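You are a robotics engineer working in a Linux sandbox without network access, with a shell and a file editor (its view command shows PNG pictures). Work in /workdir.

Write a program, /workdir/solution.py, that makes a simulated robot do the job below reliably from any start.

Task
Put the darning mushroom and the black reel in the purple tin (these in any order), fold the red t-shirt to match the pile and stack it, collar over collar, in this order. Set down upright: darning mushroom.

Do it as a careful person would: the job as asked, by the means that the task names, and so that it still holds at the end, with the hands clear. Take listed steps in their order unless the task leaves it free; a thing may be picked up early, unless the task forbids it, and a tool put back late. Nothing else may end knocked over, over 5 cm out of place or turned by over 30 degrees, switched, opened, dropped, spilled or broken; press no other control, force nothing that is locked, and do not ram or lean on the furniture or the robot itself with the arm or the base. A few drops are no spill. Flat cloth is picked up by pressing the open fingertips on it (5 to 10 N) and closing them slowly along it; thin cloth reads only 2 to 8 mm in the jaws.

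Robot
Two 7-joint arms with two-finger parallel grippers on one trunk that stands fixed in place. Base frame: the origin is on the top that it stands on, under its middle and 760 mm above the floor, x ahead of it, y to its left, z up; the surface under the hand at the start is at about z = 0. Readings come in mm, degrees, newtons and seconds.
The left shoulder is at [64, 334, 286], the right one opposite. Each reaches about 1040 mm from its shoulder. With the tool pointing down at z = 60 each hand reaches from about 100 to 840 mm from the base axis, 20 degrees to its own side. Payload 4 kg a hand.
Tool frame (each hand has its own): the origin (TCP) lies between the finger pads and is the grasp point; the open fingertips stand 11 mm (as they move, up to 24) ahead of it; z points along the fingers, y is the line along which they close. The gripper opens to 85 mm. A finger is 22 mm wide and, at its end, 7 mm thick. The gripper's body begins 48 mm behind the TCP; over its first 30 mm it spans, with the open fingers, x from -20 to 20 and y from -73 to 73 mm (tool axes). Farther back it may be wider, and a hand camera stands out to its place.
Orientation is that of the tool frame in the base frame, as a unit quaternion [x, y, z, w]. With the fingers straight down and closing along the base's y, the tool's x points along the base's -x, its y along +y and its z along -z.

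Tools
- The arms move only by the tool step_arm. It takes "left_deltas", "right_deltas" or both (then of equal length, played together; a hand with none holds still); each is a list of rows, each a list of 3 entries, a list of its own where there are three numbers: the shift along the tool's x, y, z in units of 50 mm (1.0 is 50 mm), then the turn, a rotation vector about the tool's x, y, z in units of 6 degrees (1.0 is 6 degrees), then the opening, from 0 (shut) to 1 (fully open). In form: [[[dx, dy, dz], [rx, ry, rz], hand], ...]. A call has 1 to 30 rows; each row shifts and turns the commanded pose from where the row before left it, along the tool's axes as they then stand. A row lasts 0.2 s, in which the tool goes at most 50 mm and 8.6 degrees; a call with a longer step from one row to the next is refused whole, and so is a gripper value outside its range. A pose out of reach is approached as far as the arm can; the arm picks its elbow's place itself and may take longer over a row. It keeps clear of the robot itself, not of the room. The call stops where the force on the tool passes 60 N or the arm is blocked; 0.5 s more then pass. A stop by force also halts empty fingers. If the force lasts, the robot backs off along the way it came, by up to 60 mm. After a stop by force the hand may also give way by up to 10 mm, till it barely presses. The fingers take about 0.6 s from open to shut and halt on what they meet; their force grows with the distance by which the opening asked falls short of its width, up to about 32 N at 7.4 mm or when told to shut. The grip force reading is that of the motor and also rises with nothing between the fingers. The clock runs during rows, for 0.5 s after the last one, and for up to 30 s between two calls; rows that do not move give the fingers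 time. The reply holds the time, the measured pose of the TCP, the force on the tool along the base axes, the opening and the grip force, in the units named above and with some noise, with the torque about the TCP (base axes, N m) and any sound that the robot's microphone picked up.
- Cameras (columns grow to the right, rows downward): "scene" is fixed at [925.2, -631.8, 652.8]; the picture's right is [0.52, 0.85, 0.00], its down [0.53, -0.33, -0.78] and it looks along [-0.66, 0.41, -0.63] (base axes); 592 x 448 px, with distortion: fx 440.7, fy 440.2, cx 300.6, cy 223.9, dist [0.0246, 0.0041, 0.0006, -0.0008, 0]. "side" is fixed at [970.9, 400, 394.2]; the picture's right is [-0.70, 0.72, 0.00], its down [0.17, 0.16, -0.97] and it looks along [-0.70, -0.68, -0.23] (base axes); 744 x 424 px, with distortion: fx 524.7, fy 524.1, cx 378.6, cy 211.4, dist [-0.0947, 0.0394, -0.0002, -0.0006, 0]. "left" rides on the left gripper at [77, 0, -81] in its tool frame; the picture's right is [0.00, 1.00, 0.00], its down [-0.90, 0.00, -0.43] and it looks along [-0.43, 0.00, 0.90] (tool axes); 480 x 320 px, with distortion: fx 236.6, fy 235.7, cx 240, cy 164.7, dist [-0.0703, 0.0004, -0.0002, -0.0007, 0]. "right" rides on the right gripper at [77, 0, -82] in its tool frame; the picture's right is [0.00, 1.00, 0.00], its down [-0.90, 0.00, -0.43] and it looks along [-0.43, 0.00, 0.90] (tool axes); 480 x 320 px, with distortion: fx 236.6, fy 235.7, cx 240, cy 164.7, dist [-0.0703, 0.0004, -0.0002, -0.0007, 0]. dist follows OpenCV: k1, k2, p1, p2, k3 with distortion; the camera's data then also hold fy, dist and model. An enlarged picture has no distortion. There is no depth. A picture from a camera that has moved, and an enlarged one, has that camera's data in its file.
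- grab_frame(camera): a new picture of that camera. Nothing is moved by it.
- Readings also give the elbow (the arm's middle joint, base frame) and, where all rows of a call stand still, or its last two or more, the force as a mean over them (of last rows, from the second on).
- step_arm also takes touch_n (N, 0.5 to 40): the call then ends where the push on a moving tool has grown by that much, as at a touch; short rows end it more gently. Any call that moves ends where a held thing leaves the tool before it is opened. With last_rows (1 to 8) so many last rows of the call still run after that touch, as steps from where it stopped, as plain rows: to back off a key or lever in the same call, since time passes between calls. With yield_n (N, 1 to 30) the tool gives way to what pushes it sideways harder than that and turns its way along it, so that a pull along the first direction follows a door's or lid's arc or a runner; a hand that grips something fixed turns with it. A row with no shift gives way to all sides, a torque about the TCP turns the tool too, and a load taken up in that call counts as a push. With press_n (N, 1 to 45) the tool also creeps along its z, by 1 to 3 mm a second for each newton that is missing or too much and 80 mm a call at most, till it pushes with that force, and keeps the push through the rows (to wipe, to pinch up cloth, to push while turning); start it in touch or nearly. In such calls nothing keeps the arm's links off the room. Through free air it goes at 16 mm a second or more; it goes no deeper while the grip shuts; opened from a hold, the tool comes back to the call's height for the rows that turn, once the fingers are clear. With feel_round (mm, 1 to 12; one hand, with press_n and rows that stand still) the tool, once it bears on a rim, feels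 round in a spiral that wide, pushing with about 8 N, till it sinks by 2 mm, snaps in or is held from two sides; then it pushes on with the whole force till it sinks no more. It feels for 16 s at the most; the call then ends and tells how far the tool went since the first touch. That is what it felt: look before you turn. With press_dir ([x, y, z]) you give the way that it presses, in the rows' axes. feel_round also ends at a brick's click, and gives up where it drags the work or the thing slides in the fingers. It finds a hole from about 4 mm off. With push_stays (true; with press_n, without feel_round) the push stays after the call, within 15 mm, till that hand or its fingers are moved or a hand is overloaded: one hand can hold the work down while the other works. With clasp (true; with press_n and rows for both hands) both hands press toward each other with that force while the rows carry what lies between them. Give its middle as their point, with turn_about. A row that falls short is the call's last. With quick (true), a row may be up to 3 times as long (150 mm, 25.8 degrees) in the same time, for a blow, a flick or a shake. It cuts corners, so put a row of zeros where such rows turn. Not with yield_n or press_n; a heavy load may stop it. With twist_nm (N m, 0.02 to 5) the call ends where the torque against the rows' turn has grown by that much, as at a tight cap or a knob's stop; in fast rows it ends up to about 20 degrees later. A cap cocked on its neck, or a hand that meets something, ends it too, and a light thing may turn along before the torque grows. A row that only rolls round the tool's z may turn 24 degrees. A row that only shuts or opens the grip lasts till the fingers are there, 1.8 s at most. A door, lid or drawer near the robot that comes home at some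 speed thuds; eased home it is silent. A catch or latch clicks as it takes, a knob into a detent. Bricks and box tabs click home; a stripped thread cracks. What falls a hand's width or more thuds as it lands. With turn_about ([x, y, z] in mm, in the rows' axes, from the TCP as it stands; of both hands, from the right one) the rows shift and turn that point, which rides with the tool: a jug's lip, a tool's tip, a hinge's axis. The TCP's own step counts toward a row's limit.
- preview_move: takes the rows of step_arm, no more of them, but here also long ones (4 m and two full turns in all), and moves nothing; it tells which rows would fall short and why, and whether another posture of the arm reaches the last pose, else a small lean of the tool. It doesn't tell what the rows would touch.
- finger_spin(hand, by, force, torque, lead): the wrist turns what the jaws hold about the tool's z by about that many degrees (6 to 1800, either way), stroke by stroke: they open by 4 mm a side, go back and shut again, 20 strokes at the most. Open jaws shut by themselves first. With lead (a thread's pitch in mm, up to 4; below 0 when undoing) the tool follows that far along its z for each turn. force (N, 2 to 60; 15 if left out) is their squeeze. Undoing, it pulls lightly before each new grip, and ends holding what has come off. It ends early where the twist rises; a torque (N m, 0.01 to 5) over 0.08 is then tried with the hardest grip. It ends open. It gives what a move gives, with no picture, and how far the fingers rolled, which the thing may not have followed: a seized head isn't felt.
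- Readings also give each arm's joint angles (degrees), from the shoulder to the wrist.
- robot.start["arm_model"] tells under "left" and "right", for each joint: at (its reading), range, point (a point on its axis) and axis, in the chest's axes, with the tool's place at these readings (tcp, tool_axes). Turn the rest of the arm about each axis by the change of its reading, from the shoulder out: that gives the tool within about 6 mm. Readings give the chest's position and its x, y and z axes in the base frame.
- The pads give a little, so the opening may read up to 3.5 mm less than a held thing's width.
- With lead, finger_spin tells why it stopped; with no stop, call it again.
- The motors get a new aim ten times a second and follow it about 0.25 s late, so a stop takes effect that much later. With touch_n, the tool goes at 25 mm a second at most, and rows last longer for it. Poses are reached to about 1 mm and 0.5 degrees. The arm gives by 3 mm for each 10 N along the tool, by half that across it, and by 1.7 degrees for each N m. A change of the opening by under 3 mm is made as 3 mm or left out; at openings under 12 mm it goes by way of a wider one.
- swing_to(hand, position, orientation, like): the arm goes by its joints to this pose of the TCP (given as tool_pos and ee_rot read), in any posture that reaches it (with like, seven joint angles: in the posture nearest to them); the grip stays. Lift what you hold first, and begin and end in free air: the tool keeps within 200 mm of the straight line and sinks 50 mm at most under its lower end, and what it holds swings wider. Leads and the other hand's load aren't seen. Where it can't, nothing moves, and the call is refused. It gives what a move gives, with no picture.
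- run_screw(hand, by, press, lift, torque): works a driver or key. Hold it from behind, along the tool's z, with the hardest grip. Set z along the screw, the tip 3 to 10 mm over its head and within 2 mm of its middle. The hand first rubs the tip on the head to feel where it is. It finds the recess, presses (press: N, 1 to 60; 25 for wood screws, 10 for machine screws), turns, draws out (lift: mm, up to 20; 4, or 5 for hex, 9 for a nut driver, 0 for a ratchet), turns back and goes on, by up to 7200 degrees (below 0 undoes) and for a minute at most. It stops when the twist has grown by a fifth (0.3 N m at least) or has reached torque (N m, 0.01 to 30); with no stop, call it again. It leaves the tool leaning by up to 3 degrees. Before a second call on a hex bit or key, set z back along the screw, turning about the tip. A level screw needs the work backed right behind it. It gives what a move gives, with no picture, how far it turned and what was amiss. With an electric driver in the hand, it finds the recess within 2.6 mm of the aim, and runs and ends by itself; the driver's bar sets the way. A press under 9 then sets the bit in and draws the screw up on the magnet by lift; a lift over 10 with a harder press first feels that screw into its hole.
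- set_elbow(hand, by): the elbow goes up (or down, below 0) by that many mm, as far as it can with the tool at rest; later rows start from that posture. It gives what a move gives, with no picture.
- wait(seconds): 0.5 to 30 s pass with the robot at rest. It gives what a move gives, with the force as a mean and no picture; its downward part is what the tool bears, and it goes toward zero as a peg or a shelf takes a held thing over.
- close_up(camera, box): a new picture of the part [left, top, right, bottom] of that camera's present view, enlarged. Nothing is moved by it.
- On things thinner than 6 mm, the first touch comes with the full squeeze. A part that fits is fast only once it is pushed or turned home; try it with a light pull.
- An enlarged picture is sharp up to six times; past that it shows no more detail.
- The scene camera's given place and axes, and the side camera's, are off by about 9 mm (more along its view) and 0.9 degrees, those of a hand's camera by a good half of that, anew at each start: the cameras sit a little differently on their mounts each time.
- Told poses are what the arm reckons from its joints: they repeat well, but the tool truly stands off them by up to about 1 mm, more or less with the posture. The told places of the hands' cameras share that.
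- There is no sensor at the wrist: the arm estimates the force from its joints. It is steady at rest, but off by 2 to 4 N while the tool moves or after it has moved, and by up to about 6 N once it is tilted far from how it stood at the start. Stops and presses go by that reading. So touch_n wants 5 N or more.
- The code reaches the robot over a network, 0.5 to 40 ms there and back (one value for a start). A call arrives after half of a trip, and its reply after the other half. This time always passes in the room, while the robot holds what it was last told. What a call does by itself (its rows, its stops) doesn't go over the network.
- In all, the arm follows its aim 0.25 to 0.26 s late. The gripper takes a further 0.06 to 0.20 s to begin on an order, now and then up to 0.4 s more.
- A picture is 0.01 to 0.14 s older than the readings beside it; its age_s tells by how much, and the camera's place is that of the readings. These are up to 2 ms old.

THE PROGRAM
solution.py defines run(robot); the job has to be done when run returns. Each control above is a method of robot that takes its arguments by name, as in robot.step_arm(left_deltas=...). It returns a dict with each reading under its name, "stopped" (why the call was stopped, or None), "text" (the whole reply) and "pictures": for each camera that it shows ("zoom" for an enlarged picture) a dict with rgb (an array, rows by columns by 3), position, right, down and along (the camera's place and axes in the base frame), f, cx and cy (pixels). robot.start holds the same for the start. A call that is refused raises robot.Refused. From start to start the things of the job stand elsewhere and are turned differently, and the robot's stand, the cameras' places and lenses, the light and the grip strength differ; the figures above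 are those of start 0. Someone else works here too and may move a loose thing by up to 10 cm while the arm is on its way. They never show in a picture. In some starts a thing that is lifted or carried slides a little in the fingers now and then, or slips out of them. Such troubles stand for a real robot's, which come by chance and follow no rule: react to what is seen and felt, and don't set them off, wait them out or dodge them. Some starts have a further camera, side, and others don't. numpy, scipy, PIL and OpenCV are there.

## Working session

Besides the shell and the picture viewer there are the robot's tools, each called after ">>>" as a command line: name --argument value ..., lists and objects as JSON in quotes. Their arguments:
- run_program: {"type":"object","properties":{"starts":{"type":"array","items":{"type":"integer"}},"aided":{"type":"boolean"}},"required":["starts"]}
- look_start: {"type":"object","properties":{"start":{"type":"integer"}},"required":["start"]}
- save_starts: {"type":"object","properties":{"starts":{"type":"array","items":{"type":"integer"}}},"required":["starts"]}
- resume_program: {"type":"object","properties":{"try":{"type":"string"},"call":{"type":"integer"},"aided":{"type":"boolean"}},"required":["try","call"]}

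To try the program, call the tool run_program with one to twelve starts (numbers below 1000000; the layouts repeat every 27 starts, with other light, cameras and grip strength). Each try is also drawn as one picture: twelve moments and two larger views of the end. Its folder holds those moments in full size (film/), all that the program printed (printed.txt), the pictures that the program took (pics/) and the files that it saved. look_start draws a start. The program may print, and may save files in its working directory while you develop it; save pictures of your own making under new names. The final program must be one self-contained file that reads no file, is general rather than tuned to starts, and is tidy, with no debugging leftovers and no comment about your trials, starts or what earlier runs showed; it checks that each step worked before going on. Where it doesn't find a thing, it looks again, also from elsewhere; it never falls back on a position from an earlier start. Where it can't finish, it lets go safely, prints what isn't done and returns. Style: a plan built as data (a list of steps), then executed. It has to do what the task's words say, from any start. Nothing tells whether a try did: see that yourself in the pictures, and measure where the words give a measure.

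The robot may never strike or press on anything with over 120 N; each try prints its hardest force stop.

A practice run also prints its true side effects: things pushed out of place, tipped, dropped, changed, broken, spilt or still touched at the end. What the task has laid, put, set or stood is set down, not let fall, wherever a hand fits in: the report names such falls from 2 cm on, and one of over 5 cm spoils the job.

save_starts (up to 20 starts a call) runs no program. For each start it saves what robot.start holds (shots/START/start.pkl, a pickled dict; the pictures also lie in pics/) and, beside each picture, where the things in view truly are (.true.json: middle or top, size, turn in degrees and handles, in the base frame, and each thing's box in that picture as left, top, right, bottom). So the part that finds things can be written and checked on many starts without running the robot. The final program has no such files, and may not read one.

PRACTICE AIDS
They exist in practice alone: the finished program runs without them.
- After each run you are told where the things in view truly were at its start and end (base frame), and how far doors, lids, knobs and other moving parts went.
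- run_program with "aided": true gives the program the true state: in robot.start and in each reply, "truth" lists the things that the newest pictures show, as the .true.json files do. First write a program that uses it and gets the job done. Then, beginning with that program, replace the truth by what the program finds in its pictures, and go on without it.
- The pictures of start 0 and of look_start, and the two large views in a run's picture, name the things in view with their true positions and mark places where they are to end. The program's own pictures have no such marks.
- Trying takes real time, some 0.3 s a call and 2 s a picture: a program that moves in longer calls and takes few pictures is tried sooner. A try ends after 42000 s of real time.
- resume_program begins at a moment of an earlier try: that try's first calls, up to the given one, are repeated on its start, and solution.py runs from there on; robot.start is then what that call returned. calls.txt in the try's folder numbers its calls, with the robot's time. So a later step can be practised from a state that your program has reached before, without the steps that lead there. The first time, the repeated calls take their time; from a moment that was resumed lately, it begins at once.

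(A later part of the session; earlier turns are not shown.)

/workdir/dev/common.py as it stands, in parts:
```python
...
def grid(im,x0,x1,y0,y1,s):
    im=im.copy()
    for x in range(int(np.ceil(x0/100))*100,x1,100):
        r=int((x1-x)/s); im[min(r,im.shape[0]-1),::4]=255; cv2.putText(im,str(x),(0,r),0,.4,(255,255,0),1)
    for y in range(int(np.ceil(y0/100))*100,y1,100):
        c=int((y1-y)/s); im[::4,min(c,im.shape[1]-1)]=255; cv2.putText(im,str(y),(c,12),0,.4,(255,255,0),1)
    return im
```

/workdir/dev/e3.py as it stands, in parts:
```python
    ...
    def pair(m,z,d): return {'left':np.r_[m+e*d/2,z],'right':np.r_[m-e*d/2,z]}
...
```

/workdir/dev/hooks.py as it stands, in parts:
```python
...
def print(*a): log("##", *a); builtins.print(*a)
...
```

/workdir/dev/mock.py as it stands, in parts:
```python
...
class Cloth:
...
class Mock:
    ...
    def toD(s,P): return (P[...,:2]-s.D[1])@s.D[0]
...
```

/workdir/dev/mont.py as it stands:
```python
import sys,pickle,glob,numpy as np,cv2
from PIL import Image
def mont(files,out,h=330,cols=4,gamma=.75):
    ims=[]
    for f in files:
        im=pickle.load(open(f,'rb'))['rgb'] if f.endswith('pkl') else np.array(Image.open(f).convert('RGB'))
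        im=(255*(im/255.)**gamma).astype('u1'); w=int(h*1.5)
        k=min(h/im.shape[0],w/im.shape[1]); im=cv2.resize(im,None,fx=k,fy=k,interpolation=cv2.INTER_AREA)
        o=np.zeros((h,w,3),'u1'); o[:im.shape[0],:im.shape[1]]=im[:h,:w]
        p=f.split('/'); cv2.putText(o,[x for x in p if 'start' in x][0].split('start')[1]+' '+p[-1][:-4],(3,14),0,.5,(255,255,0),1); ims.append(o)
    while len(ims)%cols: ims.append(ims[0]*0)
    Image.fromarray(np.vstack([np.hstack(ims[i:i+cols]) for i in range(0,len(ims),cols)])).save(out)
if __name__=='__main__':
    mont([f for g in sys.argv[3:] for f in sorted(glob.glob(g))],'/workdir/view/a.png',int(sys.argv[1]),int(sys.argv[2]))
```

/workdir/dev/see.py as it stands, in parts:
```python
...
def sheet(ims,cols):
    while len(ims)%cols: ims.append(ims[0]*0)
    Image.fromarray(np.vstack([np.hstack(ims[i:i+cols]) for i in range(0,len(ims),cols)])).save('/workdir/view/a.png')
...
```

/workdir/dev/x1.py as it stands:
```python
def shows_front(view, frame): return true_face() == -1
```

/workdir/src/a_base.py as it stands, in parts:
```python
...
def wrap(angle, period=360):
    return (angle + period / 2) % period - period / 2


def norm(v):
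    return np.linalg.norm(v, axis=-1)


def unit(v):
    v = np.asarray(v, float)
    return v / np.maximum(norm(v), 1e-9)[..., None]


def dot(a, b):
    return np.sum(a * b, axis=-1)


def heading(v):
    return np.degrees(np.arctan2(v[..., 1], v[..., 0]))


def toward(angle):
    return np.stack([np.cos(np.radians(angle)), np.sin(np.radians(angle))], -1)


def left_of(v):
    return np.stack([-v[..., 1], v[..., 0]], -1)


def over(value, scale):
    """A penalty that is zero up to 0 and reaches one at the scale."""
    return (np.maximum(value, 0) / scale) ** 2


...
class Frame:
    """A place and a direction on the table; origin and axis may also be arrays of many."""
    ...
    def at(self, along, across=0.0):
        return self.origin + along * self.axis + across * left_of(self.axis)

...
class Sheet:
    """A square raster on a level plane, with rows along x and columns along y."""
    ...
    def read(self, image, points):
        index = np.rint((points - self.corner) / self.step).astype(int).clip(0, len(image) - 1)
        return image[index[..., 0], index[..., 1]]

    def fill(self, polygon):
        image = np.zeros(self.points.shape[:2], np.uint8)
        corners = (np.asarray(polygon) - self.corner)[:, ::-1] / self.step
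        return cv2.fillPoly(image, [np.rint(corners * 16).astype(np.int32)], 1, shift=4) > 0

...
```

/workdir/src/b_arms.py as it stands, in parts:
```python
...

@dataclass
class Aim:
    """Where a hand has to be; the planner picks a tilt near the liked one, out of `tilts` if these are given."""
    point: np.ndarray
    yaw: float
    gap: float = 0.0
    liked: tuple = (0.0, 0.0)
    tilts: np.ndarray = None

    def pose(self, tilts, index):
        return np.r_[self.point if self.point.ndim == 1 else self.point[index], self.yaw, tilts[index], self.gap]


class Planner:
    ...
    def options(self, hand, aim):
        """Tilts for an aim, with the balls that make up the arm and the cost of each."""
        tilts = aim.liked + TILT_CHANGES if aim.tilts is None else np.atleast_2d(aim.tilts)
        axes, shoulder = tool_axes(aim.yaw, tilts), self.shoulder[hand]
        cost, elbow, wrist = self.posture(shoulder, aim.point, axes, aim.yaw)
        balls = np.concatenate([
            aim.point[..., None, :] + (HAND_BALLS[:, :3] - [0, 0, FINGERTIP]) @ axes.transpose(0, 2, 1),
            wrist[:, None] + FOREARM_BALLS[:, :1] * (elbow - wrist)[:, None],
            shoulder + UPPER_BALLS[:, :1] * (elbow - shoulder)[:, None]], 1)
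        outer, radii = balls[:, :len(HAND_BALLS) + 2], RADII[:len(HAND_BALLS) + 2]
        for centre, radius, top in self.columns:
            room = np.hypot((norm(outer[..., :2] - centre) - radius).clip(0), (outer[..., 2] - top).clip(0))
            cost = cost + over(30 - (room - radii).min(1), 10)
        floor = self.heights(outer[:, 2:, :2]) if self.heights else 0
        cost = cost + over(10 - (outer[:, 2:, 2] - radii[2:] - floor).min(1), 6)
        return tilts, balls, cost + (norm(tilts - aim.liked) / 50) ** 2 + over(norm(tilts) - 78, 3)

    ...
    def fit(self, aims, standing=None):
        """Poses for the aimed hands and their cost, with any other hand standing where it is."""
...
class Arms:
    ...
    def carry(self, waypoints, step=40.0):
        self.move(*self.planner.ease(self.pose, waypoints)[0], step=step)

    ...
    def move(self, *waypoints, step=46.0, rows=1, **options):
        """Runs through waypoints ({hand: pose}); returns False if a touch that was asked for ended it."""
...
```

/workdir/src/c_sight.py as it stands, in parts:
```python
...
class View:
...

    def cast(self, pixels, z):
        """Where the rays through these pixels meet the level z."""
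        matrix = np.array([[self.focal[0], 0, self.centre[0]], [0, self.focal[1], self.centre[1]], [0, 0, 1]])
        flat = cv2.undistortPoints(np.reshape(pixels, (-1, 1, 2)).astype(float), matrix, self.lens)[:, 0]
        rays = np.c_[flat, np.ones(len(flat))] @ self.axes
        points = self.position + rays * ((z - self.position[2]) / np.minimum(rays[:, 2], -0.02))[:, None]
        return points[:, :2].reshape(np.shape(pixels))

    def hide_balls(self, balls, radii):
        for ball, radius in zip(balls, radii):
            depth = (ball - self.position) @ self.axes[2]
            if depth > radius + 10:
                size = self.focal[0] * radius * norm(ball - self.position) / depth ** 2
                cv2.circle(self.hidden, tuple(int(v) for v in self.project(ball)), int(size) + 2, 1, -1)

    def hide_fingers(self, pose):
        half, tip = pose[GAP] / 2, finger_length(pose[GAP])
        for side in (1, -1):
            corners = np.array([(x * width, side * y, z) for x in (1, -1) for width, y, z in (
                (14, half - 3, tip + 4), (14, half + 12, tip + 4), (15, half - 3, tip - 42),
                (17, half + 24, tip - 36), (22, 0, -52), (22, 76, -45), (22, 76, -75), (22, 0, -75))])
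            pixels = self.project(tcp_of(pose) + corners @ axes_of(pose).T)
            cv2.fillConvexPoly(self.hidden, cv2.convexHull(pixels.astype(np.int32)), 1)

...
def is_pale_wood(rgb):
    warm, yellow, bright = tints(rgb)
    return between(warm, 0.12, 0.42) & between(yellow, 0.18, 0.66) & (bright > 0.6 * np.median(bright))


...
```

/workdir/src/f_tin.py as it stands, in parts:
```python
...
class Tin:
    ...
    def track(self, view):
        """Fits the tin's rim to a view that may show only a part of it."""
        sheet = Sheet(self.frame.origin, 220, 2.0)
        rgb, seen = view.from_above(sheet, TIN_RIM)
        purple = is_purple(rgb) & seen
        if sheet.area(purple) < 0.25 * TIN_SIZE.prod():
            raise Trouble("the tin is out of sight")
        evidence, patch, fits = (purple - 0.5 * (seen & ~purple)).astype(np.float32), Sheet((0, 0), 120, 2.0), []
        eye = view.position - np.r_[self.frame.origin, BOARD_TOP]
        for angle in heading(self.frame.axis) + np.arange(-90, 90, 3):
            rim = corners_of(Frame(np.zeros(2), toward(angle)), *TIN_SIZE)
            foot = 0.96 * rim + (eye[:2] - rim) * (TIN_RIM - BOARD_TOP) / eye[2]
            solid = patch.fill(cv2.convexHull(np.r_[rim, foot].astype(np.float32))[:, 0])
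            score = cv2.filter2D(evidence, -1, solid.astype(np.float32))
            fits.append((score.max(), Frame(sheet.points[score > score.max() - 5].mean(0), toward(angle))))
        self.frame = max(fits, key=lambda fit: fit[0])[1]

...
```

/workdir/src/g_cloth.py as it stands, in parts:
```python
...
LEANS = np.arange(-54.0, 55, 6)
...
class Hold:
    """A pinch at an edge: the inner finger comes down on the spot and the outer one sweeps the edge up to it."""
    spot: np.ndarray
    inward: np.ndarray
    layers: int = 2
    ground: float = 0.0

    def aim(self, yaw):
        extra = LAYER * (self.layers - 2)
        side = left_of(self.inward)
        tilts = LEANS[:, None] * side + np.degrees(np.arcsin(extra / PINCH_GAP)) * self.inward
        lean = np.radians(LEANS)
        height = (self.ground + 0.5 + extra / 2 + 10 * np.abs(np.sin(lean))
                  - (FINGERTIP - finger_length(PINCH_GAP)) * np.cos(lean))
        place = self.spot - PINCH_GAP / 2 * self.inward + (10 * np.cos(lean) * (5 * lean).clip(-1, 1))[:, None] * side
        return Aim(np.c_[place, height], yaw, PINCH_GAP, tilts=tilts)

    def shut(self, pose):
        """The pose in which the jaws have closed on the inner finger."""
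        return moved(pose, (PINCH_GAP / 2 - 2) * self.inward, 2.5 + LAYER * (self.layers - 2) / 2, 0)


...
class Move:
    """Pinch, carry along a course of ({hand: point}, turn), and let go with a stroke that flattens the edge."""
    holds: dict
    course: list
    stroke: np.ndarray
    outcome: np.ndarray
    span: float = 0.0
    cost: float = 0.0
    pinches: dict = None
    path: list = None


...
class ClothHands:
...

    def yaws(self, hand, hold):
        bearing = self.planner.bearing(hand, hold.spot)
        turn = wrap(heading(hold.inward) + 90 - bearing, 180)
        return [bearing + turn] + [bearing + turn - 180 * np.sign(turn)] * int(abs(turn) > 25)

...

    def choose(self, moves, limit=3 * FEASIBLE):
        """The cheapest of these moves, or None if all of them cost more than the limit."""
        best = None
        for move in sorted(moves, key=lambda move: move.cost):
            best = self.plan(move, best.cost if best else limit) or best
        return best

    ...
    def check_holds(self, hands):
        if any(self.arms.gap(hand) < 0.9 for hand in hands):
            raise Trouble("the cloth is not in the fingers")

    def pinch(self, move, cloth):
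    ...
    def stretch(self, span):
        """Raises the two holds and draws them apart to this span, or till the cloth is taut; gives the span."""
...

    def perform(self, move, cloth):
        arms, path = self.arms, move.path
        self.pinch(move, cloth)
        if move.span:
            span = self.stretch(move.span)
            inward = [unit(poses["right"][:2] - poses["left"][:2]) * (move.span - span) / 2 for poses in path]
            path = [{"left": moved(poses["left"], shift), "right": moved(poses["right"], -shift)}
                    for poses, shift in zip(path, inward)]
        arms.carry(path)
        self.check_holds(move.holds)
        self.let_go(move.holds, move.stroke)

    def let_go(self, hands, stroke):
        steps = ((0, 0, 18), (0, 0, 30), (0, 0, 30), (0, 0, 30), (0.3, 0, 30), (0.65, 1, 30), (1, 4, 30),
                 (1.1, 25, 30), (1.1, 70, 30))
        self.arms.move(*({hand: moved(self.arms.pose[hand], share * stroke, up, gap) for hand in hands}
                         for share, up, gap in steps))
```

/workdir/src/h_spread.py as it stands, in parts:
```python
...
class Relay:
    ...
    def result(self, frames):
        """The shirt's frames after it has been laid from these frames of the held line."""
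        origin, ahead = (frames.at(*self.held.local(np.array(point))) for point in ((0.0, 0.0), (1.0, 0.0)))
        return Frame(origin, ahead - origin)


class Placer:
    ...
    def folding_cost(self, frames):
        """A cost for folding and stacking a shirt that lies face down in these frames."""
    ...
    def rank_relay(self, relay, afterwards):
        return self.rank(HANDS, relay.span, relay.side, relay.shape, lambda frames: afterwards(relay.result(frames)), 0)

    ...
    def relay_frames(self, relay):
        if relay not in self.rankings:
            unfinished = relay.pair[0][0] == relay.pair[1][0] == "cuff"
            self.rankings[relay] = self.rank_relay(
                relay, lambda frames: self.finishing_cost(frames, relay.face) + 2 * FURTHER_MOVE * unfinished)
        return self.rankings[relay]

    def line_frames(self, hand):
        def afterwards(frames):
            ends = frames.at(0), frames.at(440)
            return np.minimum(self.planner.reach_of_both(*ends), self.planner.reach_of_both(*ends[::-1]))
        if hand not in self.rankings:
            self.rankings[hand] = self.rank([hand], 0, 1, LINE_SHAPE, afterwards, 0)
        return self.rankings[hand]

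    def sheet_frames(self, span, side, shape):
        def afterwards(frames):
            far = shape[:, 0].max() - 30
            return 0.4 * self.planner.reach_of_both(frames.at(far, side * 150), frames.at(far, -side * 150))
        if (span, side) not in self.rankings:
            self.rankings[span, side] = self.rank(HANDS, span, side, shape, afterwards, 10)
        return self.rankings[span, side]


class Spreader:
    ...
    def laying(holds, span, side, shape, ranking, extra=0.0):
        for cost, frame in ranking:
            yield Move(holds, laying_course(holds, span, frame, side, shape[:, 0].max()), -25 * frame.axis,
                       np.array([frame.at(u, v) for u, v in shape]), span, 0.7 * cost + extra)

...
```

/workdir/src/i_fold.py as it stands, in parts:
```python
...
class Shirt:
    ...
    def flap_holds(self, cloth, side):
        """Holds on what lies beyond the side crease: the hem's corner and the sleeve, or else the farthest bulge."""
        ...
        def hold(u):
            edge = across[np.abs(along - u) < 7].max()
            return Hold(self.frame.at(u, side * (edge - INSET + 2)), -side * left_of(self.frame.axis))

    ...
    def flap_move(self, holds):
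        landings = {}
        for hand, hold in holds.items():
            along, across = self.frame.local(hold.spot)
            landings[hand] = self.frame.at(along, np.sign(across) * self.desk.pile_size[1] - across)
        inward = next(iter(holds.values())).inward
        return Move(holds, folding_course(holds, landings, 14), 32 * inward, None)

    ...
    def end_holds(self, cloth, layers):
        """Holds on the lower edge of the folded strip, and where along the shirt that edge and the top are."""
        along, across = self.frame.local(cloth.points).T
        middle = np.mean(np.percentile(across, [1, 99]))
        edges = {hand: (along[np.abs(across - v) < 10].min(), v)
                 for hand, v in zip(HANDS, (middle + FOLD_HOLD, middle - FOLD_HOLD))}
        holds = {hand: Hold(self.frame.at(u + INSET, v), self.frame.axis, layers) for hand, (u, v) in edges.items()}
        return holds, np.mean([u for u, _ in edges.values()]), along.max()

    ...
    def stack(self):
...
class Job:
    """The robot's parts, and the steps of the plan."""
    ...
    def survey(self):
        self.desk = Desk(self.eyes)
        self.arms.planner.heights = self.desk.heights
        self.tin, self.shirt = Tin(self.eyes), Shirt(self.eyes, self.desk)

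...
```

View /workdir/view/a.png

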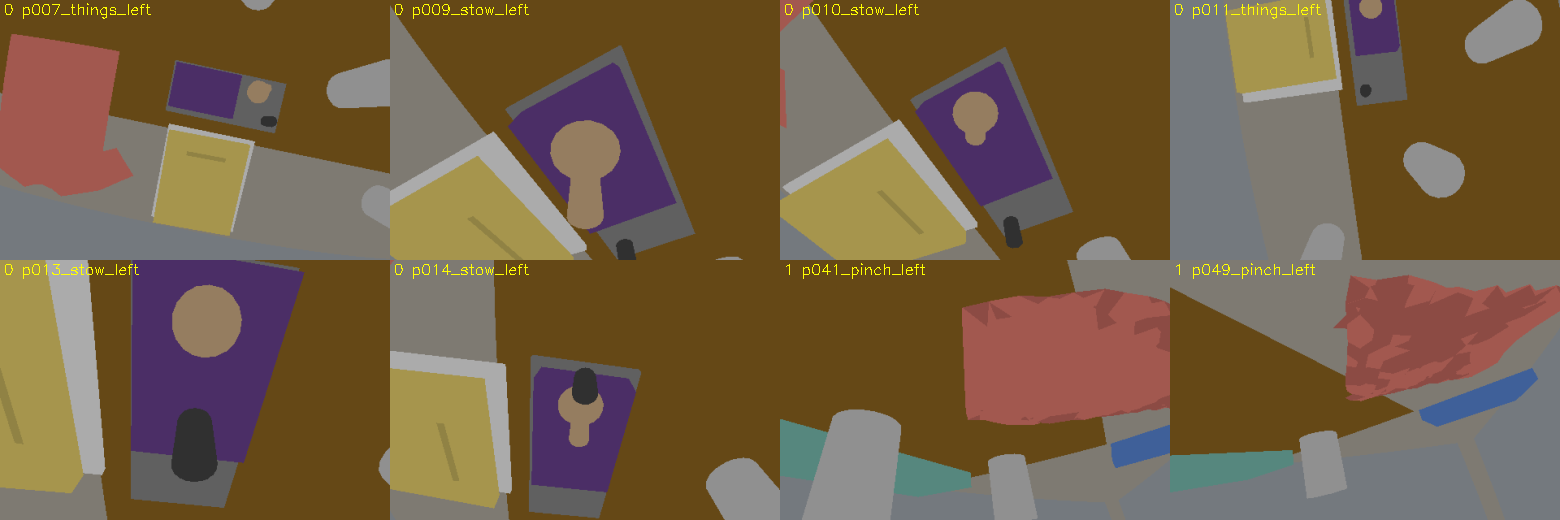

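```bash
cd /workdir; python3 - <<'E'
import re
def sub(f,a,b):
    s=open(f).read(); assert a in s,(f,a); open(f,'w').write(s.replace(a,b))
sub('src/f_tin.py','''            score = cv2.filter2D(evidence, -1, solid.astype(np.float32))
            fits.append((score.max(), Frame(sheet.points[score > score.max() - 5].mean(0), toward(angle))))''',
'''            score = cv2.filter2D(evidence, -1, solid.astype(np.float32))
            score -= 3 * norm(sheet.points - self.frame.origin).clip(0, 60)
            fits.append((score.max(), Frame(sheet.points[score > score.max() - 3].mean(0), toward(angle))))''')
sub('src/f_tin.py','''        evidence, patch, fits = (purple - 0.5 * (seen & ~purple)).astype(np.float32), Sheet((0, 0), 120, 2.0), []''',
'''        outside = seen & ~ndimage.binary_fill_holes(purple) & ~is_pale_wood(rgb)
        evidence, patch, fits = (purple - 0.5 * outside).astype(np.float32), Sheet((0, 0), 120, 2.0), []''')
sub('src/b_arms.py','''    tilts: np.ndarray = None

''','''    tilts: np.ndarray = None
    extra: np.ndarray = 0.0

''')
sub('src/b_arms.py','''return tilts, balls, cost + (norm(tilts - aim.liked) / 50) ** 2 + over(norm(tilts) - 78, 3)''','''return tilts, balls, cost + aim.extra + (norm(tilts - aim.liked) / 50) ** 2 + over(norm(tilts) - 78, 3)''')
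sub('src/g_cloth.py','''    ground: float = 0.0

''','''    ground: float = 0.0
    leeway: float = 40.0

    def variants(self):
        """The hold itself and turned about its spot, each with a cost."""
        return [(1.5 * abs(way), replace(self, inward=toward(heading(self.inward) + way * self.leeway)))
                for way in (0, 1, -1)]

''')
s=open('src/g_cloth.py').read()
a=s.index('    def yaws(self'); b=s.index('    def choose(')
s=s[:a]+'''    def grips(self, hand, hold):
        """The best few ways for a hand to take this hold: cost, hold and yaw."""
        grips, bearing = [], self.planner.bearing(hand, hold.spot)
        for cost, variant in hold.variants():
            turn = wrap(heading(variant.inward) + 90 - bearing, 180)
            for yaw in [bearing + turn] + [bearing + turn - 180 * np.sign(turn)] * int(abs(turn) > 25):
                grips.append((cost + self.planner.fit({hand: variant.aim(yaw)})[1], cost, variant, yaw))
        return [grip[1:] for grip in sorted(grips, key=lambda grip: grip[0])[:3]]

    def stage(self, points, yaws, landing):
        """Poses for one stage of a course, with the hands turned to these yaws as far as they can, and the cost."""
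        aims, twist = {}, 0.0
        for hand, point in points.items():
            bearing = self.planner.bearing(hand, point)
            yaw = np.clip(yaws[hand], bearing - 130, bearing + 130)
            twist += ((yaw - yaws[hand]) / 25) ** 2 * (len(points) - 0.97)
            aims[hand] = landing_aim(point, yaw) if landing else Aim(point, yaw)
        poses, cost = self.planner.fit(aims)
        return poses, cost + twist

    def plan(self, move, bound):
        """The move with the cheapest hand poses filled in, or None if it costs more than the bound."""
        best = None
        for grips in itertools.product(*(self.grips(hand, hold) for hand, hold in move.holds.items())):
            costs, holds, yaws = (dict(zip(move.holds, values)) for values in zip(*grips))
            pinches, cost = self.planner.fit({hand: hold.aim(yaws[hand]) for hand, hold in holds.items()})
            cost, path, worst = cost + move.cost + sum(costs.values()), [], 0.0
            for points, turn in reversed(move.course):
                if cost + worst < bound:
                    poses, strain = self.stage(points, {hand: yaw + turn for hand, yaw in yaws.items()}, not path)
                    path, worst = [poses] + path, max(worst, strain)
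            if cost + worst < bound:
                bound = cost + worst
                best = replace(move, holds=holds, cost=bound, pinches=pinches, path=path)
        return best

'''+s[b:]
s=s.replace('''@dataclass
class Move:''','''def landing_aim(point, yaw):
    """An aim for letting go, with no finger lower than the point and little lean along the closing line."""
    ahead, sideways = (grid.ravel()[:, None] for grid in np.meshgrid(LEANS, np.arange(-24.0, 25, 8)))
    rise = 10 * np.abs(np.sin(np.radians(ahead))) + 15 * np.abs(np.sin(np.radians(sideways)))
    return Aim(point + rise * [0, 0, 1], yaw, tilts=ahead * toward(yaw) + sideways * toward(yaw + 90),
               extra=(sideways[:, 0] / 16) ** 2)


@dataclass
class Move:''')
open('src/g_cloth.py','w').write(s)
sub('src/i_fold.py','self.frame.axis, layers) for hand','self.frame.axis, layers, leeway=20) for hand')
E
./build.sh dev/hooks.py dev/x1.py; (OMP_NUM_THREADS=1 python3 dev/mock.py 1 > /tmp/m1.txt 2>&1 &  OMP_NUM_THREADS=1 python3 dev/mock.py 0 > /tmp/m0.txt 2>&1; wait); tail -1 /tmp/m1.txt /tmp/m0.txt; grep -v '^  \.\|^FIND' mock/m_start1/log.txt | cut -c1-200 | head -60; echo; grep -v '^  \.\|^FIND' mock/m_start0/log.txt | cut -c1-200 | head -50
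```

```text
DESK [404, 280] 1 [231, 189] true None None places 722
TIN p007_things_right.pkl [184, 245] -90 true None None
TIN p009_stow_right.pkl [186, 243] -90 true None None
TIN p013_stow_right.pkl [186, 245] -90 true None None
LOOK p015_look_right.pkl t=47.8 wall=4 spread 0.18 truth [[361, -143, 0], [278, -114, 0], [209, -95, 0], [251, -184, 0], [444, -130, 0]] 0 0
TRY untanglings
CHOSE None cpu 0.0
TRY drags
CHOSE cost 2.2 span 0 right [272, -51] in -57 -> [348, 90, 10] stroke 110 cpu 0.1
CORR p016_pinch_right.pkl [-1, 1]
LOOK p017_look_right.pkl t=67.9 wall=5 spread 0.15 truth [[429, -47, 0], [438, -230, 0], [439, -284, 0], [398, -109, 0], [455, -150, 0]] 0 0
TRY untanglings
CHOSE cost -0.8 span 460 left [357, 72] in -70 -> [476, 76, 10] right [438, -276] in 82 -> [556, -377, 13] stroke 10 cpu 0.1
CORR p018_pinch_left.pkl [0, 1]
  trouble in pinch the cloth is not where it was seen
  trouble in perform the cloth is not where it was seen
## spread the shirt face down: the cloth is not where it was seen
LOOK p020_look_left.pkl t=78.1 wall=6 spread 0.15 truth [[429, -47, 0], [438, -230, 0], [439, -284, 0], [398, -109, 0], [455, -150, 0]] 0 0
TRY untanglings
CHOSE None cpu 0.0
TRY drags
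CHOSE cost 0.9 span 0 right [357, 70] in -66 -> [348, 90, 10] stroke 110 cpu 0.1
CORR p021_pinch_right.pkl [-1, 2]
LOOK p022_look_right.pkl t=98.2 wall=7 spread 0.14 truth [[380, -54, 0], [444, -207, 0], [503, -289, 0], [434, -124, 0], [430, -190, 0]] 0 0
TRY untanglings
CHOSE cost -1.2 span 460 left [355, 69] in -63 -> [476, 76, 10] right [483, -271] in 143 -> [556, -377, 10] stroke 10 cpu 0.1
CORR p023_pinch_left.pkl [-1, 1]
CORR p024_pinch_right.pkl [1, -1]
STRETCH 460 -> 368
LOOK p028_look_right.pkl t=122.1 wall=9 spread 0.45 truth [[357, -5, 0], [272, -156, 0], [529, -343, 0], [265, 1, 0], [352, -206, 0]] 0 0
TRY untanglings
CHOSE cost 0.9 span 290 left [290, -152] in 40 -> [541, -121, 10] right [528, -321] in 150 -> [396, -372, 13] stroke -30 cpu 0.4
CORR p029_pinch_left.pkl [-1, 0]
CORR p030_pinch_right.pkl [1, -1]
STRETCH 290 -> 297
  ! right 19 short 7 1 q[ 12 -35 -31  87 -26 115 -72]; 
LOOK p031_look_left.pkl t=144.3 wall=11 spread 0.43 truth [[271, 33, 0], [520, -92, 0], [389, -369, 0], [286, 7, 0], [427, -163, 0]] 0 0
TRY untanglings
CHOSE cost 0.8 span 460 left [254, 5] in -11 -> [476, 76, 10] right [385, -368] in 116 -> [556, -377, 10] stroke 10 cpu 0.2
CORR p032_pinch_left.pkl [0, 0]
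CORR p033_pinch_right.pkl [0, -1]
STRETCH 460 -> 404
LOOK p034_look_right.pkl t=163.5 wall=13 spread 0.46 truth [[368, 71, 0], [296, -180, 0], [557, -347, 0], [259, -15, 0], [341, -249, 0]] 0 0
TRY untanglings
CHOSE None cpu 0.0
TRY drags
CHOSE cost 2.9 span 0 right [461, 34] in -152 -> [348, 90, 10] stroke 110 cpu 0.1
CORR p035_pinch_right.pkl [1, 1]
LOOK p036_look_right.pkl t=183.2 wall=14 spread 0.15 truth [[392, -18, 0], [480, -238, 0], [524, -300, 0], [396, -115, 0], [461, -201, 0]] 0 0
TRY untanglings
CHOSE cost -1.3 span 460 left [357, 77] in -116 -> [476, 76, 10] right [504, -284] in 126 -> [556, -377, 10] stroke 10 cpu 0.1
CORR p037_pinch_left.pkl [-1, 1]
CORR p038_pinch_right.pkl [0, -1]
STRETCH 460 -> 397
LOOK p039_look_right.pkl t=202.4 wall=15 spread 0.52 truth [[380, 60, 0], [290, -198, 0], [524, -344, 0], [325, 23, 0], [425, -179, 0]] 0 0
TRY untanglings
CHOSE cost 1.5 span 290 left [299, -212] in 49 -> [541, -121, 10] right [545, -327] in 149 -> [396, -372, 11] stroke -30 cpu 0.4
CORR p040_pinch_left.pkl [-1, 0]
CORR p041_pinch_right.pkl [0, 0]
STRETCH 290 -> 273

DESK [441, -12] 46 [230, 190] true None None places 1161
TIN p007_things_left.pkl [312, -191] -45 true None None
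TIN p009_stow_left.pkl [314, -193] -45 true None None
TIN p014_stow_left.pkl [314, -193] -45 true None None
LOOK p016_look_right.pkl t=48.8 wall=4 spread 0.17 truth [[670, -426, 0], [587, -494, 0], [634, -470, 0], [629, -394, 0], [694, -308, 0]] 0 0
TRY untanglings
CHOSE None cpu 0.0
TRY drags
CHOSE cost 0.7 span 0 right [593, -465] in 74 -> [614, -65, 13] stroke 70 cpu 0.1
CORR p017_pinch_right.pkl [-1, -1]
LOOK p018_look_left.pkl t=71.9 wall=5 spread 0.15 truth [[520, -326, 0], [608, -85, 0], [540, -405, 0], [557, -445, 0], [521, -457, 0]] 0 0
TRY untanglings
CHOSE cost -0.9 span 460 left [608, -82] in -166 -> [694, -126, 14] right [547, -481] in 117 -> [774, -579, 15] stroke 10 cpu 0.2
CORR p019_pinch_left.pkl [1, 1]
CORR p020_pinch_right.pkl [0, 0]
STRETCH 460 -> 412
LOOK p024_look_right.pkl t=95.6 wall=7 spread 0.36 truth [[510, -374, 0], [696, -150, 0], [495, -309, 0], [711, -563, 0], [605, -528, 0]] 0 0
TRY untanglings
CHOSE cost 3.1 span 460 left [479, -327] in -103 -> [694, -126, 13] right [749, -555] in 116 -> [774, -579, 13] stroke 10 cpu 0.3
CORR p025_pinch_left.pkl [0, 0]
CORR p026_pinch_right.pkl [1, -1]
STRETCH 460 -> 353
  ! left 6 short 57 6 q[34 87  0  3 -6 78 18]; left 7 short 88 10 q[34 87  1  3 -7 82 17]; left 8 short 112 14 q[34 84  2  3 -8 88 17]; 
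  trouble in let_go a hand did not reach its pose
  trouble in perform a hand did not reach its pose
## spread the shirt face down: a hand did not reach its pose
  ! left 0 short 146 18 q[34 86  3  3 -9 90 16]; left 1 short 115 14 q[ 34  84   5   3 -10  88  16]; left 2 short 144 18 q[ 34  86   6   3 -11  90  16]; left 3 short 115 14 q[ 34  84   7   3 -12  88  
  ! left 0 short 88 11 q[ 34  80   7   3 -13  89  17]; left 1 short 94 12 q[ 34  78   8   3 -13  92  17]; left 2 short 101 14 q[ 34  76   9   3 -14  95  16]; 
  ! left 0 short 251 38 q[ 33  81   9   3 -16 115  11]; left 8 short 231 34 q[ 33  80   8   3 -15 111  12]; left 9 short 257 40 q[ 33  82   9   3 -17 115   9]; 
  trouble in look a hand did not reach its pose
## spread the shirt face down: a hand did not reach its pose
  ! left 0 short 257 40 q[ 33  82  11   3 -18 115   8]; left 1 short 257 40 q[ 32  82  12   3 -20 115   7]; left 2 short 257 41 q[ 32  82  13   3 -21 115   6]; left 3 short 257 41 q[ 32  82  14   3 -2
  ! left 0 short 208 35 q[ 33  77  16   3 -22 115  12]; left 1 short 110 17 q[ 34  69  17   3 -22 105  17]; 
LOOK p028_look_right.pkl t=126.3 wall=9 spread 0.46 truth [[506, -470, 0], [541, -251, 0], [692, -190, 0], [708, -536, 0], [667, -420, 0]] 0 0
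TRY untanglings
CHOSE None cpu 0.0
TRY drags
CHOSE cost 2.0 span 0 right [681, -190] in -159 -> [614, -137, 10] stroke 70 cpu 0.1
  trouble in pinch a hand did not reach its pose
  trouble in perform a hand did not reach its pose
## spread the shirt face down: a hand did not reach its pose
LOOK p032_look_right.pkl t=140.8 wall=10 spread 0.46 truth [[506, -470, 0], [541, -251, 0], [692, -190, 0], [708, -536, 0], [667, -420, 0]] 0 0
TRY untanglings
CHOSE None cpu 0.0
TRY drags
CHOSE cost 2.2 span 0 right [681, -190] in -158 -> [614, -137, 10] stroke 70 cpu 0.1
CORR p033_pinch_right.pkl [1, 1]
LOOK p034_look_right.pkl t=160.5 wall=12 spread 0.17 truth [[464, -506, 0], [486, -439, 0], [618, -137, 0], [540, -522, 0], [547, -365, 0]] 0 0
TRY untanglings
CHOSE cost -0.2 span 460 left [604, -155] in -119 -> [694, -126, 14] right [529, -532] in 169 -> [774, -579, 14] stroke 10 cpu 0.1tail: option used in invalid context -- 1
```

```bash
cd /workdir; grep -B3 'trouble in pinch the cloth' mock/m_start1/log.txt | cut -c1-220 | head -20;  python3 dev/mont.py 260 4 'mock/m_start1/p01[789]*pkl' 'mock/m_start1/p024*pkl'
```

```text
CHOSE cost -0.8 span 460 left [357, 72] in -70 -> [476, 76, 10] right [438, -276] in 82 -> [556, -377, 13] stroke 10 cpu 0.1
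  . pinch t=71.6 n16 [0s] l [345 89 70 20 -6 -2] e0 F[0 0 0] g40.0 j[26 30 -13 114 2 40 -60] | r [430 -295 70 -8 -6 1] e0 F[0 0 0] g40.0 j[8 30 6 112 -6 44 -7]
CORR p018_pinch_left.pkl [0, 1]
  trouble in pinch the cloth is not where it was seen
```

View /workdir/view/a.png

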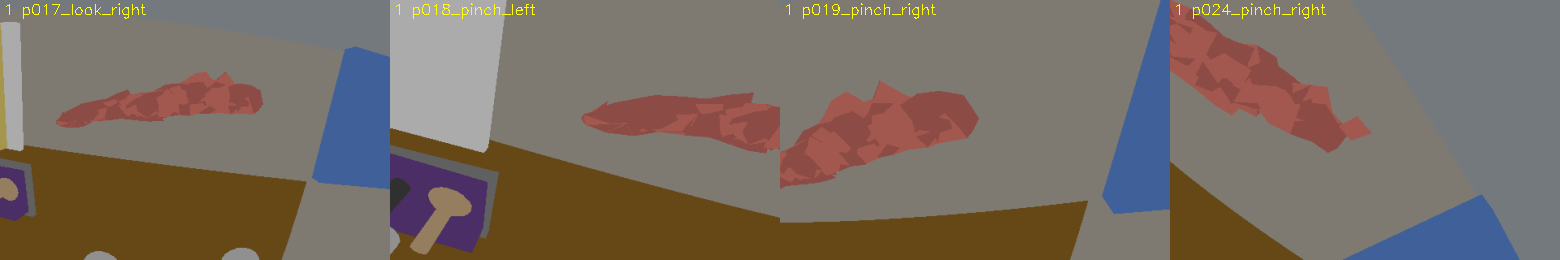

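```bash
cd /workdir; cat > dev/ed.py <<'E'
def sub(f,a,b):
    f='/workdir/'+f; s=open(f).read(); assert s.count(a)==1,(f,s.count(a),a); open(f,'w').write(s.replace(a,b))
def cut(f,a,b,new):
    f='/workdir/'+f; s=open(f).read(); i=s.index(a); j=s.index(b,i) if b else len(s); open(f,'w').write(s[:i]+new+s[j:])
E
python3 - <<'E'
import sys; sys.path.insert(0,'dev')
from ed import *
cut('src/c_sight.py','    def cast(self','    def hide_fingers','''    def hide_balls(self, balls, radii):
        height, width = self.hidden.shape
        pixels = np.stack(np.meshgrid(np.arange(1.5, width, 4), np.arange(1.5, height, 4)), -1)
        matrix = np.array([[self.focal[0], 0, self.centre[0]], [0, self.focal[1], self.centre[1]], [0, 0, 1]])
        flat = cv2.undistortPoints(pixels.reshape(-1, 1, 2), matrix, self.lens)[:, 0]
        offsets = balls - self.position
        along = (unit(np.c_[flat, np.ones(len(flat))] @ self.axes) @ offsets.T).clip(0)
        covered = (dot(offsets, offsets) - along ** 2 < radii ** 2).any(1).reshape(pixels.shape[:2])
        self.hidden |= cv2.resize(covered.astype(np.uint8), (width, height), interpolation=cv2.INTER_NEAREST)

''')
sub('src/g_cloth.py','''    pinches: dict = None
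''','''    yaws: dict = None
    pinches: dict = None
''')
cut('src/g_cloth.py','    def stage(self','    def choose(','''    def stage(self, points, yaws, stroke=None):
        """Poses for one stage of a course, with the hands turned to these yaws as far as they can, and the cost."""
        aims, twist = {}, 0.0
        for hand, point in points.items():
            bearing = self.planner.bearing(hand, point)
            yaw = np.clip(yaws[hand], bearing - 130, bearing + 130)
            twist += ((yaw - yaws[hand]) / 25) ** 2 * (len(points) - 0.97)
            aims[hand] = Aim(point, yaw)
            if stroke is not None:
                before, after = (landing_aim(point + share * np.r_[stroke, 30], yaw) for share in (0, 1))
                costs = [self.planner.options(hand, aim)[2] for aim in (before, after)]
                aims[hand] = replace(before, extra=before.extra + (costs[1] - costs[0]).clip(0))
        poses, cost = self.planner.fit(aims)
        return poses, cost + twist

    def trace(self, move, bound=np.inf):
        """Poses along a move's course and their worst cost; gives up once that passes the bound."""
        path, worst = [], 0.0
        for points, turn in reversed(move.course):
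            if worst < bound:
                yaws = {hand: yaw + turn for hand, yaw in move.yaws.items()}
                poses, cost = self.stage(points, yaws, None if path else move.stroke)
                path, worst = [poses] + path, max(worst, cost)
        return path, worst

    def plan(self, move, bound):
        """The move with the cheapest hand poses filled in, or None if it costs more than the bound."""
        best = None
        for grips in itertools.product(*(self.grips(hand, hold) for hand, hold in move.holds.items())):
            costs, holds, yaws = (dict(zip(move.holds, values)) for values in zip(*grips))
            pinches, cost = self.planner.fit({hand: hold.aim(yaws[hand]) for hand, hold in holds.items()})
            cost += move.cost + sum(costs.values())
            path, worst = self.trace(replace(move, yaws=yaws), bound - cost)
            if cost + worst < bound:
                bound = cost + worst
                best = replace(move, holds=holds, cost=bound, yaws=yaws, pinches=pinches, path=path)
        return best

''')
cut('src/g_cloth.py','    def perform(self','    def let_go','''    def narrowed(self, move, span):
        """The path for a held line of another length, with the change shared as suits the arms best."""
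        options = []
        for share in (0.5, 0.0, 1.0):
            course = []
            for points, turn in move.course:
                change = unit(points["right"] - points["left"]) * (move.span - span)
                course.append(({"left": points["left"] + share * change,
                                "right": points["right"] - (1 - share) * change}, turn))
            path, cost = self.trace(replace(move, course=course))
            options.append((cost + abs(share - 0.5) * abs(move.span - span) / 20, path))
        return min(options, key=lambda option: option[0])[1]

    def perform(self, move, cloth):
        self.pinch(move, cloth)
        self.arms.carry(self.narrowed(move, self.stretch(move.span)) if move.span else move.path)
        self.check_holds(move.holds)
        self.let_go(move.holds, move.stroke)

''')
sub('src/h_spread.py','lambda frames: afterwards(relay.result(frames)), 0)','lambda frames: afterwards(relay.result(frames)), -5)')
sub('src/h_spread.py','LINE_SHAPE, afterwards, 0)','LINE_SHAPE, afterwards, -40)')
sub('src/h_spread.py','shape, afterwards, 10)','shape, afterwards, -30)')
E
grep -n "def ik" -A16 dev/kin.py
```

```text
16:    def ik(s,p,R,q,n=60):
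17-        q=q.copy()
18-        for it in range(n):
19-            x,X,P,A=s.fk(q); e=np.r_[(p-x)/300,Rot.from_matrix(R@X.T).as_rotvec()]
20-            J=np.vstack([np.cross(A,x-P).T/300,A.T]); Ji=J.T@np.linalg.inv(J@J.T+1e-3*np.eye(6))
21-            mid=s.lim.mean(1); half=(s.lim[:,1]-s.lim[:,0])/2
22-            g=-0.05*((q-mid)/half)**5; g[2]-=0.03*q[2]
23-            d=Ji@e+(np.eye(7)-Ji@J)@g; d*=min(1,.3/np.abs(d).max()); q=np.clip(q+d,s.lim[:,0]+.03,s.lim[:,1]-.03)
24-        x,X,P,A=s.fk(q)
25-        return q,np.linalg.norm(p-x),np.degrees(Rot.from_matrix(R@X.T).magnitude())
26-if __name__=='__main__':
27-    from common import *
28-    np.set_printoptions(precision=1,suppress=True)
29-    s=load(1)
30-    for h in('left','right'):
31-        a=Arm(s,h); x,X,P,A=a.fk(np.zeros(7)); print(h,x,X,P,A,sep='\n')
```

```bash
cd /workdir; sed -i 's/q=np.clip(q+d,s.lim\[:,0\]+.03,s.lim\[:,1\]-.03)/q=np.clip(q+d,s.lim[:,0]+.03,s.lim[:,1]-.03); q[3]=max(q[3],.2)/' dev/kin.py
cat > dev/t_place.py <<'E'
import sys,os,types,time; sys.path.insert(0,'/workdir/dev')
from mock import *
i=int(sys.argv[1]); os.makedirs('/tmp/tp',exist_ok=True); os.chdir('/tmp/tp')
S=types.ModuleType('sol'); sys.modules['sol']=S; exec(compile(''.join(open(f).read() for f in sorted(glob.glob('/workdir/src/*.py'))),'sol','exec'),S.__dict__)
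m=Mock(i); job=S.Job(m); job.survey(); sh=job.shirt; P=sh.spreader.placer; H=sh.hands
I=lambda v:np.rint(v).astype(int).tolist(); D=lambda p:I(m.toD(np.asarray(p))); A=lambda v:I(S.wrap(S.heading(v)-45*(m.lay=='B')))
def cloth_of(fr,poly):
    sheet=S.Sheet(fr.at(200),440,2.); return S.Cloth(sheet,sheet.fill([fr.at(u,v) for u,v in poly]))
def folds(fr):
    sh.frame=fr; out=[]
    c=cloth_of(fr,S.PATTERN)
    for side in(1,-1):
        holds=sh.flap_holds(c,side)
        t=H.choose([sh.flap_move(dict(zip(S.HANDS,o))) for o in S.itertools.permutations(holds,2)],99)
        o=[H.choose([sh.flap_move({h:hold}) for h in S.HANDS],99) for hold in holds]
        out.append('side[%s|%s]'%(t and round(t.cost),' '.join(str(x and round(x.cost)) for x in o)))
    got=[]; sh.handle=lambda mv,c:got.append(round(mv.cost)); job.desk.find_pile=lambda *a:0
    for poly,f in(([(0,95),(408,95),(408,-95),(0,-95)],sh.fold_hem),([(179,95),(408,95),(408,-95),(179,-95)],sh.stack)):
        sh.look=lambda *a:cloth_of(fr,poly)
        try: f()
        except S.Trouble: got.append(None)
    return ' '.join(out)+f' hem,stack {got}'
t=time.time()
for r in P.relays:
    if r.pair[0][1]==-1 and r.pair[0][0]==r.pair[1][0] and 0: continue
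    rk=P.relay_frames(r); c,fr=rk[0]; res=r.result(fr)
    holds={h:S.Hold(fr.at(150,r.side*r.span/2*w),S.unit(fr.axis-w*r.side*S.left_of(fr.axis))) for h,w in zip(S.HANDS,(1,-1))}
    mv=H.choose(sh.spreader.laying(holds,r.span,r.side,r.shape,[(0,fr)]),99)
    print(' '.join(f'{n[0]}{s:+d}' for n,s in r.pair),'f%+d'%r.face,'rank %.1f'%c,'lay',mv and round(mv.cost),'held',D(fr.origin),A(fr.axis),'shirt',D(res.origin),A(res.axis),'quick %.1f'%P.folding_cost(res),folds(res) if r.face==1 and P.folding_cost(res)<15 else '')
print(time.time()-t)
for h in S.HANDS: print(h,[(round(c,1),D(f.origin),A(f.axis)) for c,f in P.line_frames(h)[:2]])
for span,shape in((460,S.LONG_SHAPE),(290,S.DEEP_SHAPE)):
    for side in(1,-1): print(span,side,[(round(c,1),D(f.origin),A(f.axis)) for c,f in P.sheet_frames(span,side,shape)[:2]])
E
(OMP_NUM_THREADS=1 python3 dev/t_place.py 1 > /tmp/m1.txt 2>&1 &  OMP_NUM_THREADS=1 python3 dev/t_place.py 0 > /tmp/m0.txt 2>&1; wait); cat /tmp/m1.txt /tmp/m0.txt | sed 's/np.float64//g'
```

```text
h+1 h-1 f+1 rank 0.4 lay 6 held [132, -6] -30 shirt [118, 2] -30 quick 0.2 side[2|2 0] side[2|0 0] hem,stack [None, 14]
h+1 h-1 f-1 rank 6.7 lay 2 held [492, -150] 170 shirt [509, -153] 170 quick 52.7 
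h+1 c+1 f+1 rank 8.2 lay 2 held [468, -222] 160 shirt [418, 13] -126 quick 21.9 
h+1 c+1 f-1 rank 6.2 lay 7 held [84, -30] -20 shirt [274, 117] -94 quick 9.0 
h-1 h+1 f+1 rank 9.7 lay 2 held [396, -318] 110 shirt [402, -334] 110 quick 20.2 
h-1 h+1 f-1 rank 7.2 lay 7 held [156, -6] -40 shirt [143, 4] -40 quick 0.2 
h-1 c-1 f+1 rank 0.8 lay 3 held [132, -246] 30 shirt [141, -6] -44 quick 0.2 side[0|0 0] side[25|0 3] hem,stack [16, 5]
h-1 c-1 f-1 rank 7.6 lay 2 held [468, -222] 160 shirt [418, 13] -126 quick 21.9 
c+1 h+1 f+1 rank 1.5 lay 16 held [84, -6] -30 shirt [93, -247] 44 quick 1.1 side[12|6 2] side[1|0 0] hem,stack [7, 3]
c+1 h+1 f-1 rank 9.9 lay 2 held [372, -318] 110 shirt [137, -268] 36 quick 1.2 
c+1 c-1 f+1 rank 10.3 lay 1 held [396, -126] 160 shirt [112, -23] -20 quick 0.2 side[3|2 2] side[0|0 0] hem,stack [None, 21]
c+1 c-1 f-1 rank 15.6 lay 3 held [204, -174] 20 shirt [489, -71] -160 quick 41.2 
c-1 h-1 f+1 rank 4.2 lay 2 held [372, -318] 110 shirt [137, -268] 36 quick 1.2 side[2|1 0] side[3|1 0] hem,stack [9, 3]
c-1 h-1 f-1 rank 6.3 lay 1 held [156, -222] 30 shirt [369, -335] 104 quick 17.6 
c-1 c+1 f+1 rank 18.6 lay 6 held [252, -6] -60 shirt [404, -269] 120 quick 23.5 
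c-1 c+1 f-1 rank 17.1 lay 22 held [348, -246] 130 shirt [154, -15] -50 quick 0.4 
5.037516832351685
left [((0.2), [300, -366], 70), ((0.2), [420, -366], 110)]
right [((0.1), [372, 114], -80), ((0.1), [468, -390], 110)]
460 1 [((0.3), [204, -150], 10), ((0.6), [204, -150], -10)]
460 -1 [((0.1), [468, -102], -170), ((0.3), [492, -174], -180)]
290 1 [((1.5), [60, -30], -30), ((3.2), [84, -102], 0)]
290 -1 [((7.4), [492, -126], 170), ((7.5), [348, -390], 100)]
h+1 h-1 f+1 rank 3.0 lay 3 held [47, 18] -25 shirt [32, 25] -25 quick 1.3 side[7|2 2] side[72|0 0] hem,stack [1, 2]
h+1 h-1 f-1 rank 11.0 lay 4 held [454, -219] 155 shirt [470, -227] 155 quick 56.9 
h+1 c+1 f+1 rank 12.6 lay 3 held [438, -203] 155 shirt [408, 36] -131 quick 29.7 
h+1 c+1 f-1 rank 19.6 lay 3 held [47, -16] -25 shirt [249, 115] -99 quick 13.3 
h-1 h+1 f+1 rank 19.0 lay 3 held [454, -186] 165 shirt [471, -190] 165 quick 49.6 
h-1 h+1 f-1 rank 22.5 lay 5 held [30, 35] -25 shirt [15, 42] -25 quick 1.4 
h-1 c-1 f+1 rank 10.0 lay 4 held [81, -16] -15 shirt [257, 148] -89 quick 7.1 side[5|0 0] side[2|0 0] hem,stack [None, 9]
h-1 c-1 f-1 rank 14.2 lay 7 held [302, -236] 115 shirt [432, -35] -171 quick 36.6 
c+1 h+1 f+1 rank 24.9 lay 8 held [183, 18] -35 shirt [171, -222] 39 quick 16.2 
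c+1 h+1 f-1 rank 21.3 lay 5 held [488, -16] -165 shirt [418, -246] 121 quick 50.1 
c+1 c-1 f+1 rank 12.3 lay 2 held [387, -152] 155 shirt [112, -24] -25 quick 1.3 side[6|1 0] side[62|0 1] hem,stack [3, 1]
c+1 c-1 f-1 rank 20.3 lay 3 held [81, -84] -25 shirt [355, -212] 155 quick 50.0 
c-1 h-1 f+1 rank 28.9 lay 5 held [404, -236] 125 shirt [164, -249] 51 quick 22.3 
c-1 h-1 f-1 rank 26.5 lay 2 held [166, -169] 35 shirt [387, -262] 109 quick 51.5 
c-1 c+1 f+1 rank 27.5 lay 2 held [132, -101] -15 shirt [424, -179] 165 quick 46.0 
c-1 c+1 f-1 rank 33.2 lay 3 held [319, -219] 115 shirt [191, 55] -65 quick 8.5 
4.627539396286011
left [((0.9), [-4, 35], 5), ((1.6), [13, 120], -15)]
right [((0.1), [471, 103], -155), ((0.2), [-21, -253], 45)]
460 1 [((1.6), [81, -84], -25), ((1.9), [166, -101], -15)]
460 -1 [((0.3), [370, -169], 145), ((0.4), [302, -203], 135)]
290 1 [((2.6), [30, -33], -15), ((3.5), [-4, -101], -15)]
290 -1 [((3.2), [438, -236], 155), ((5.1), [471, -169], 165)]
```

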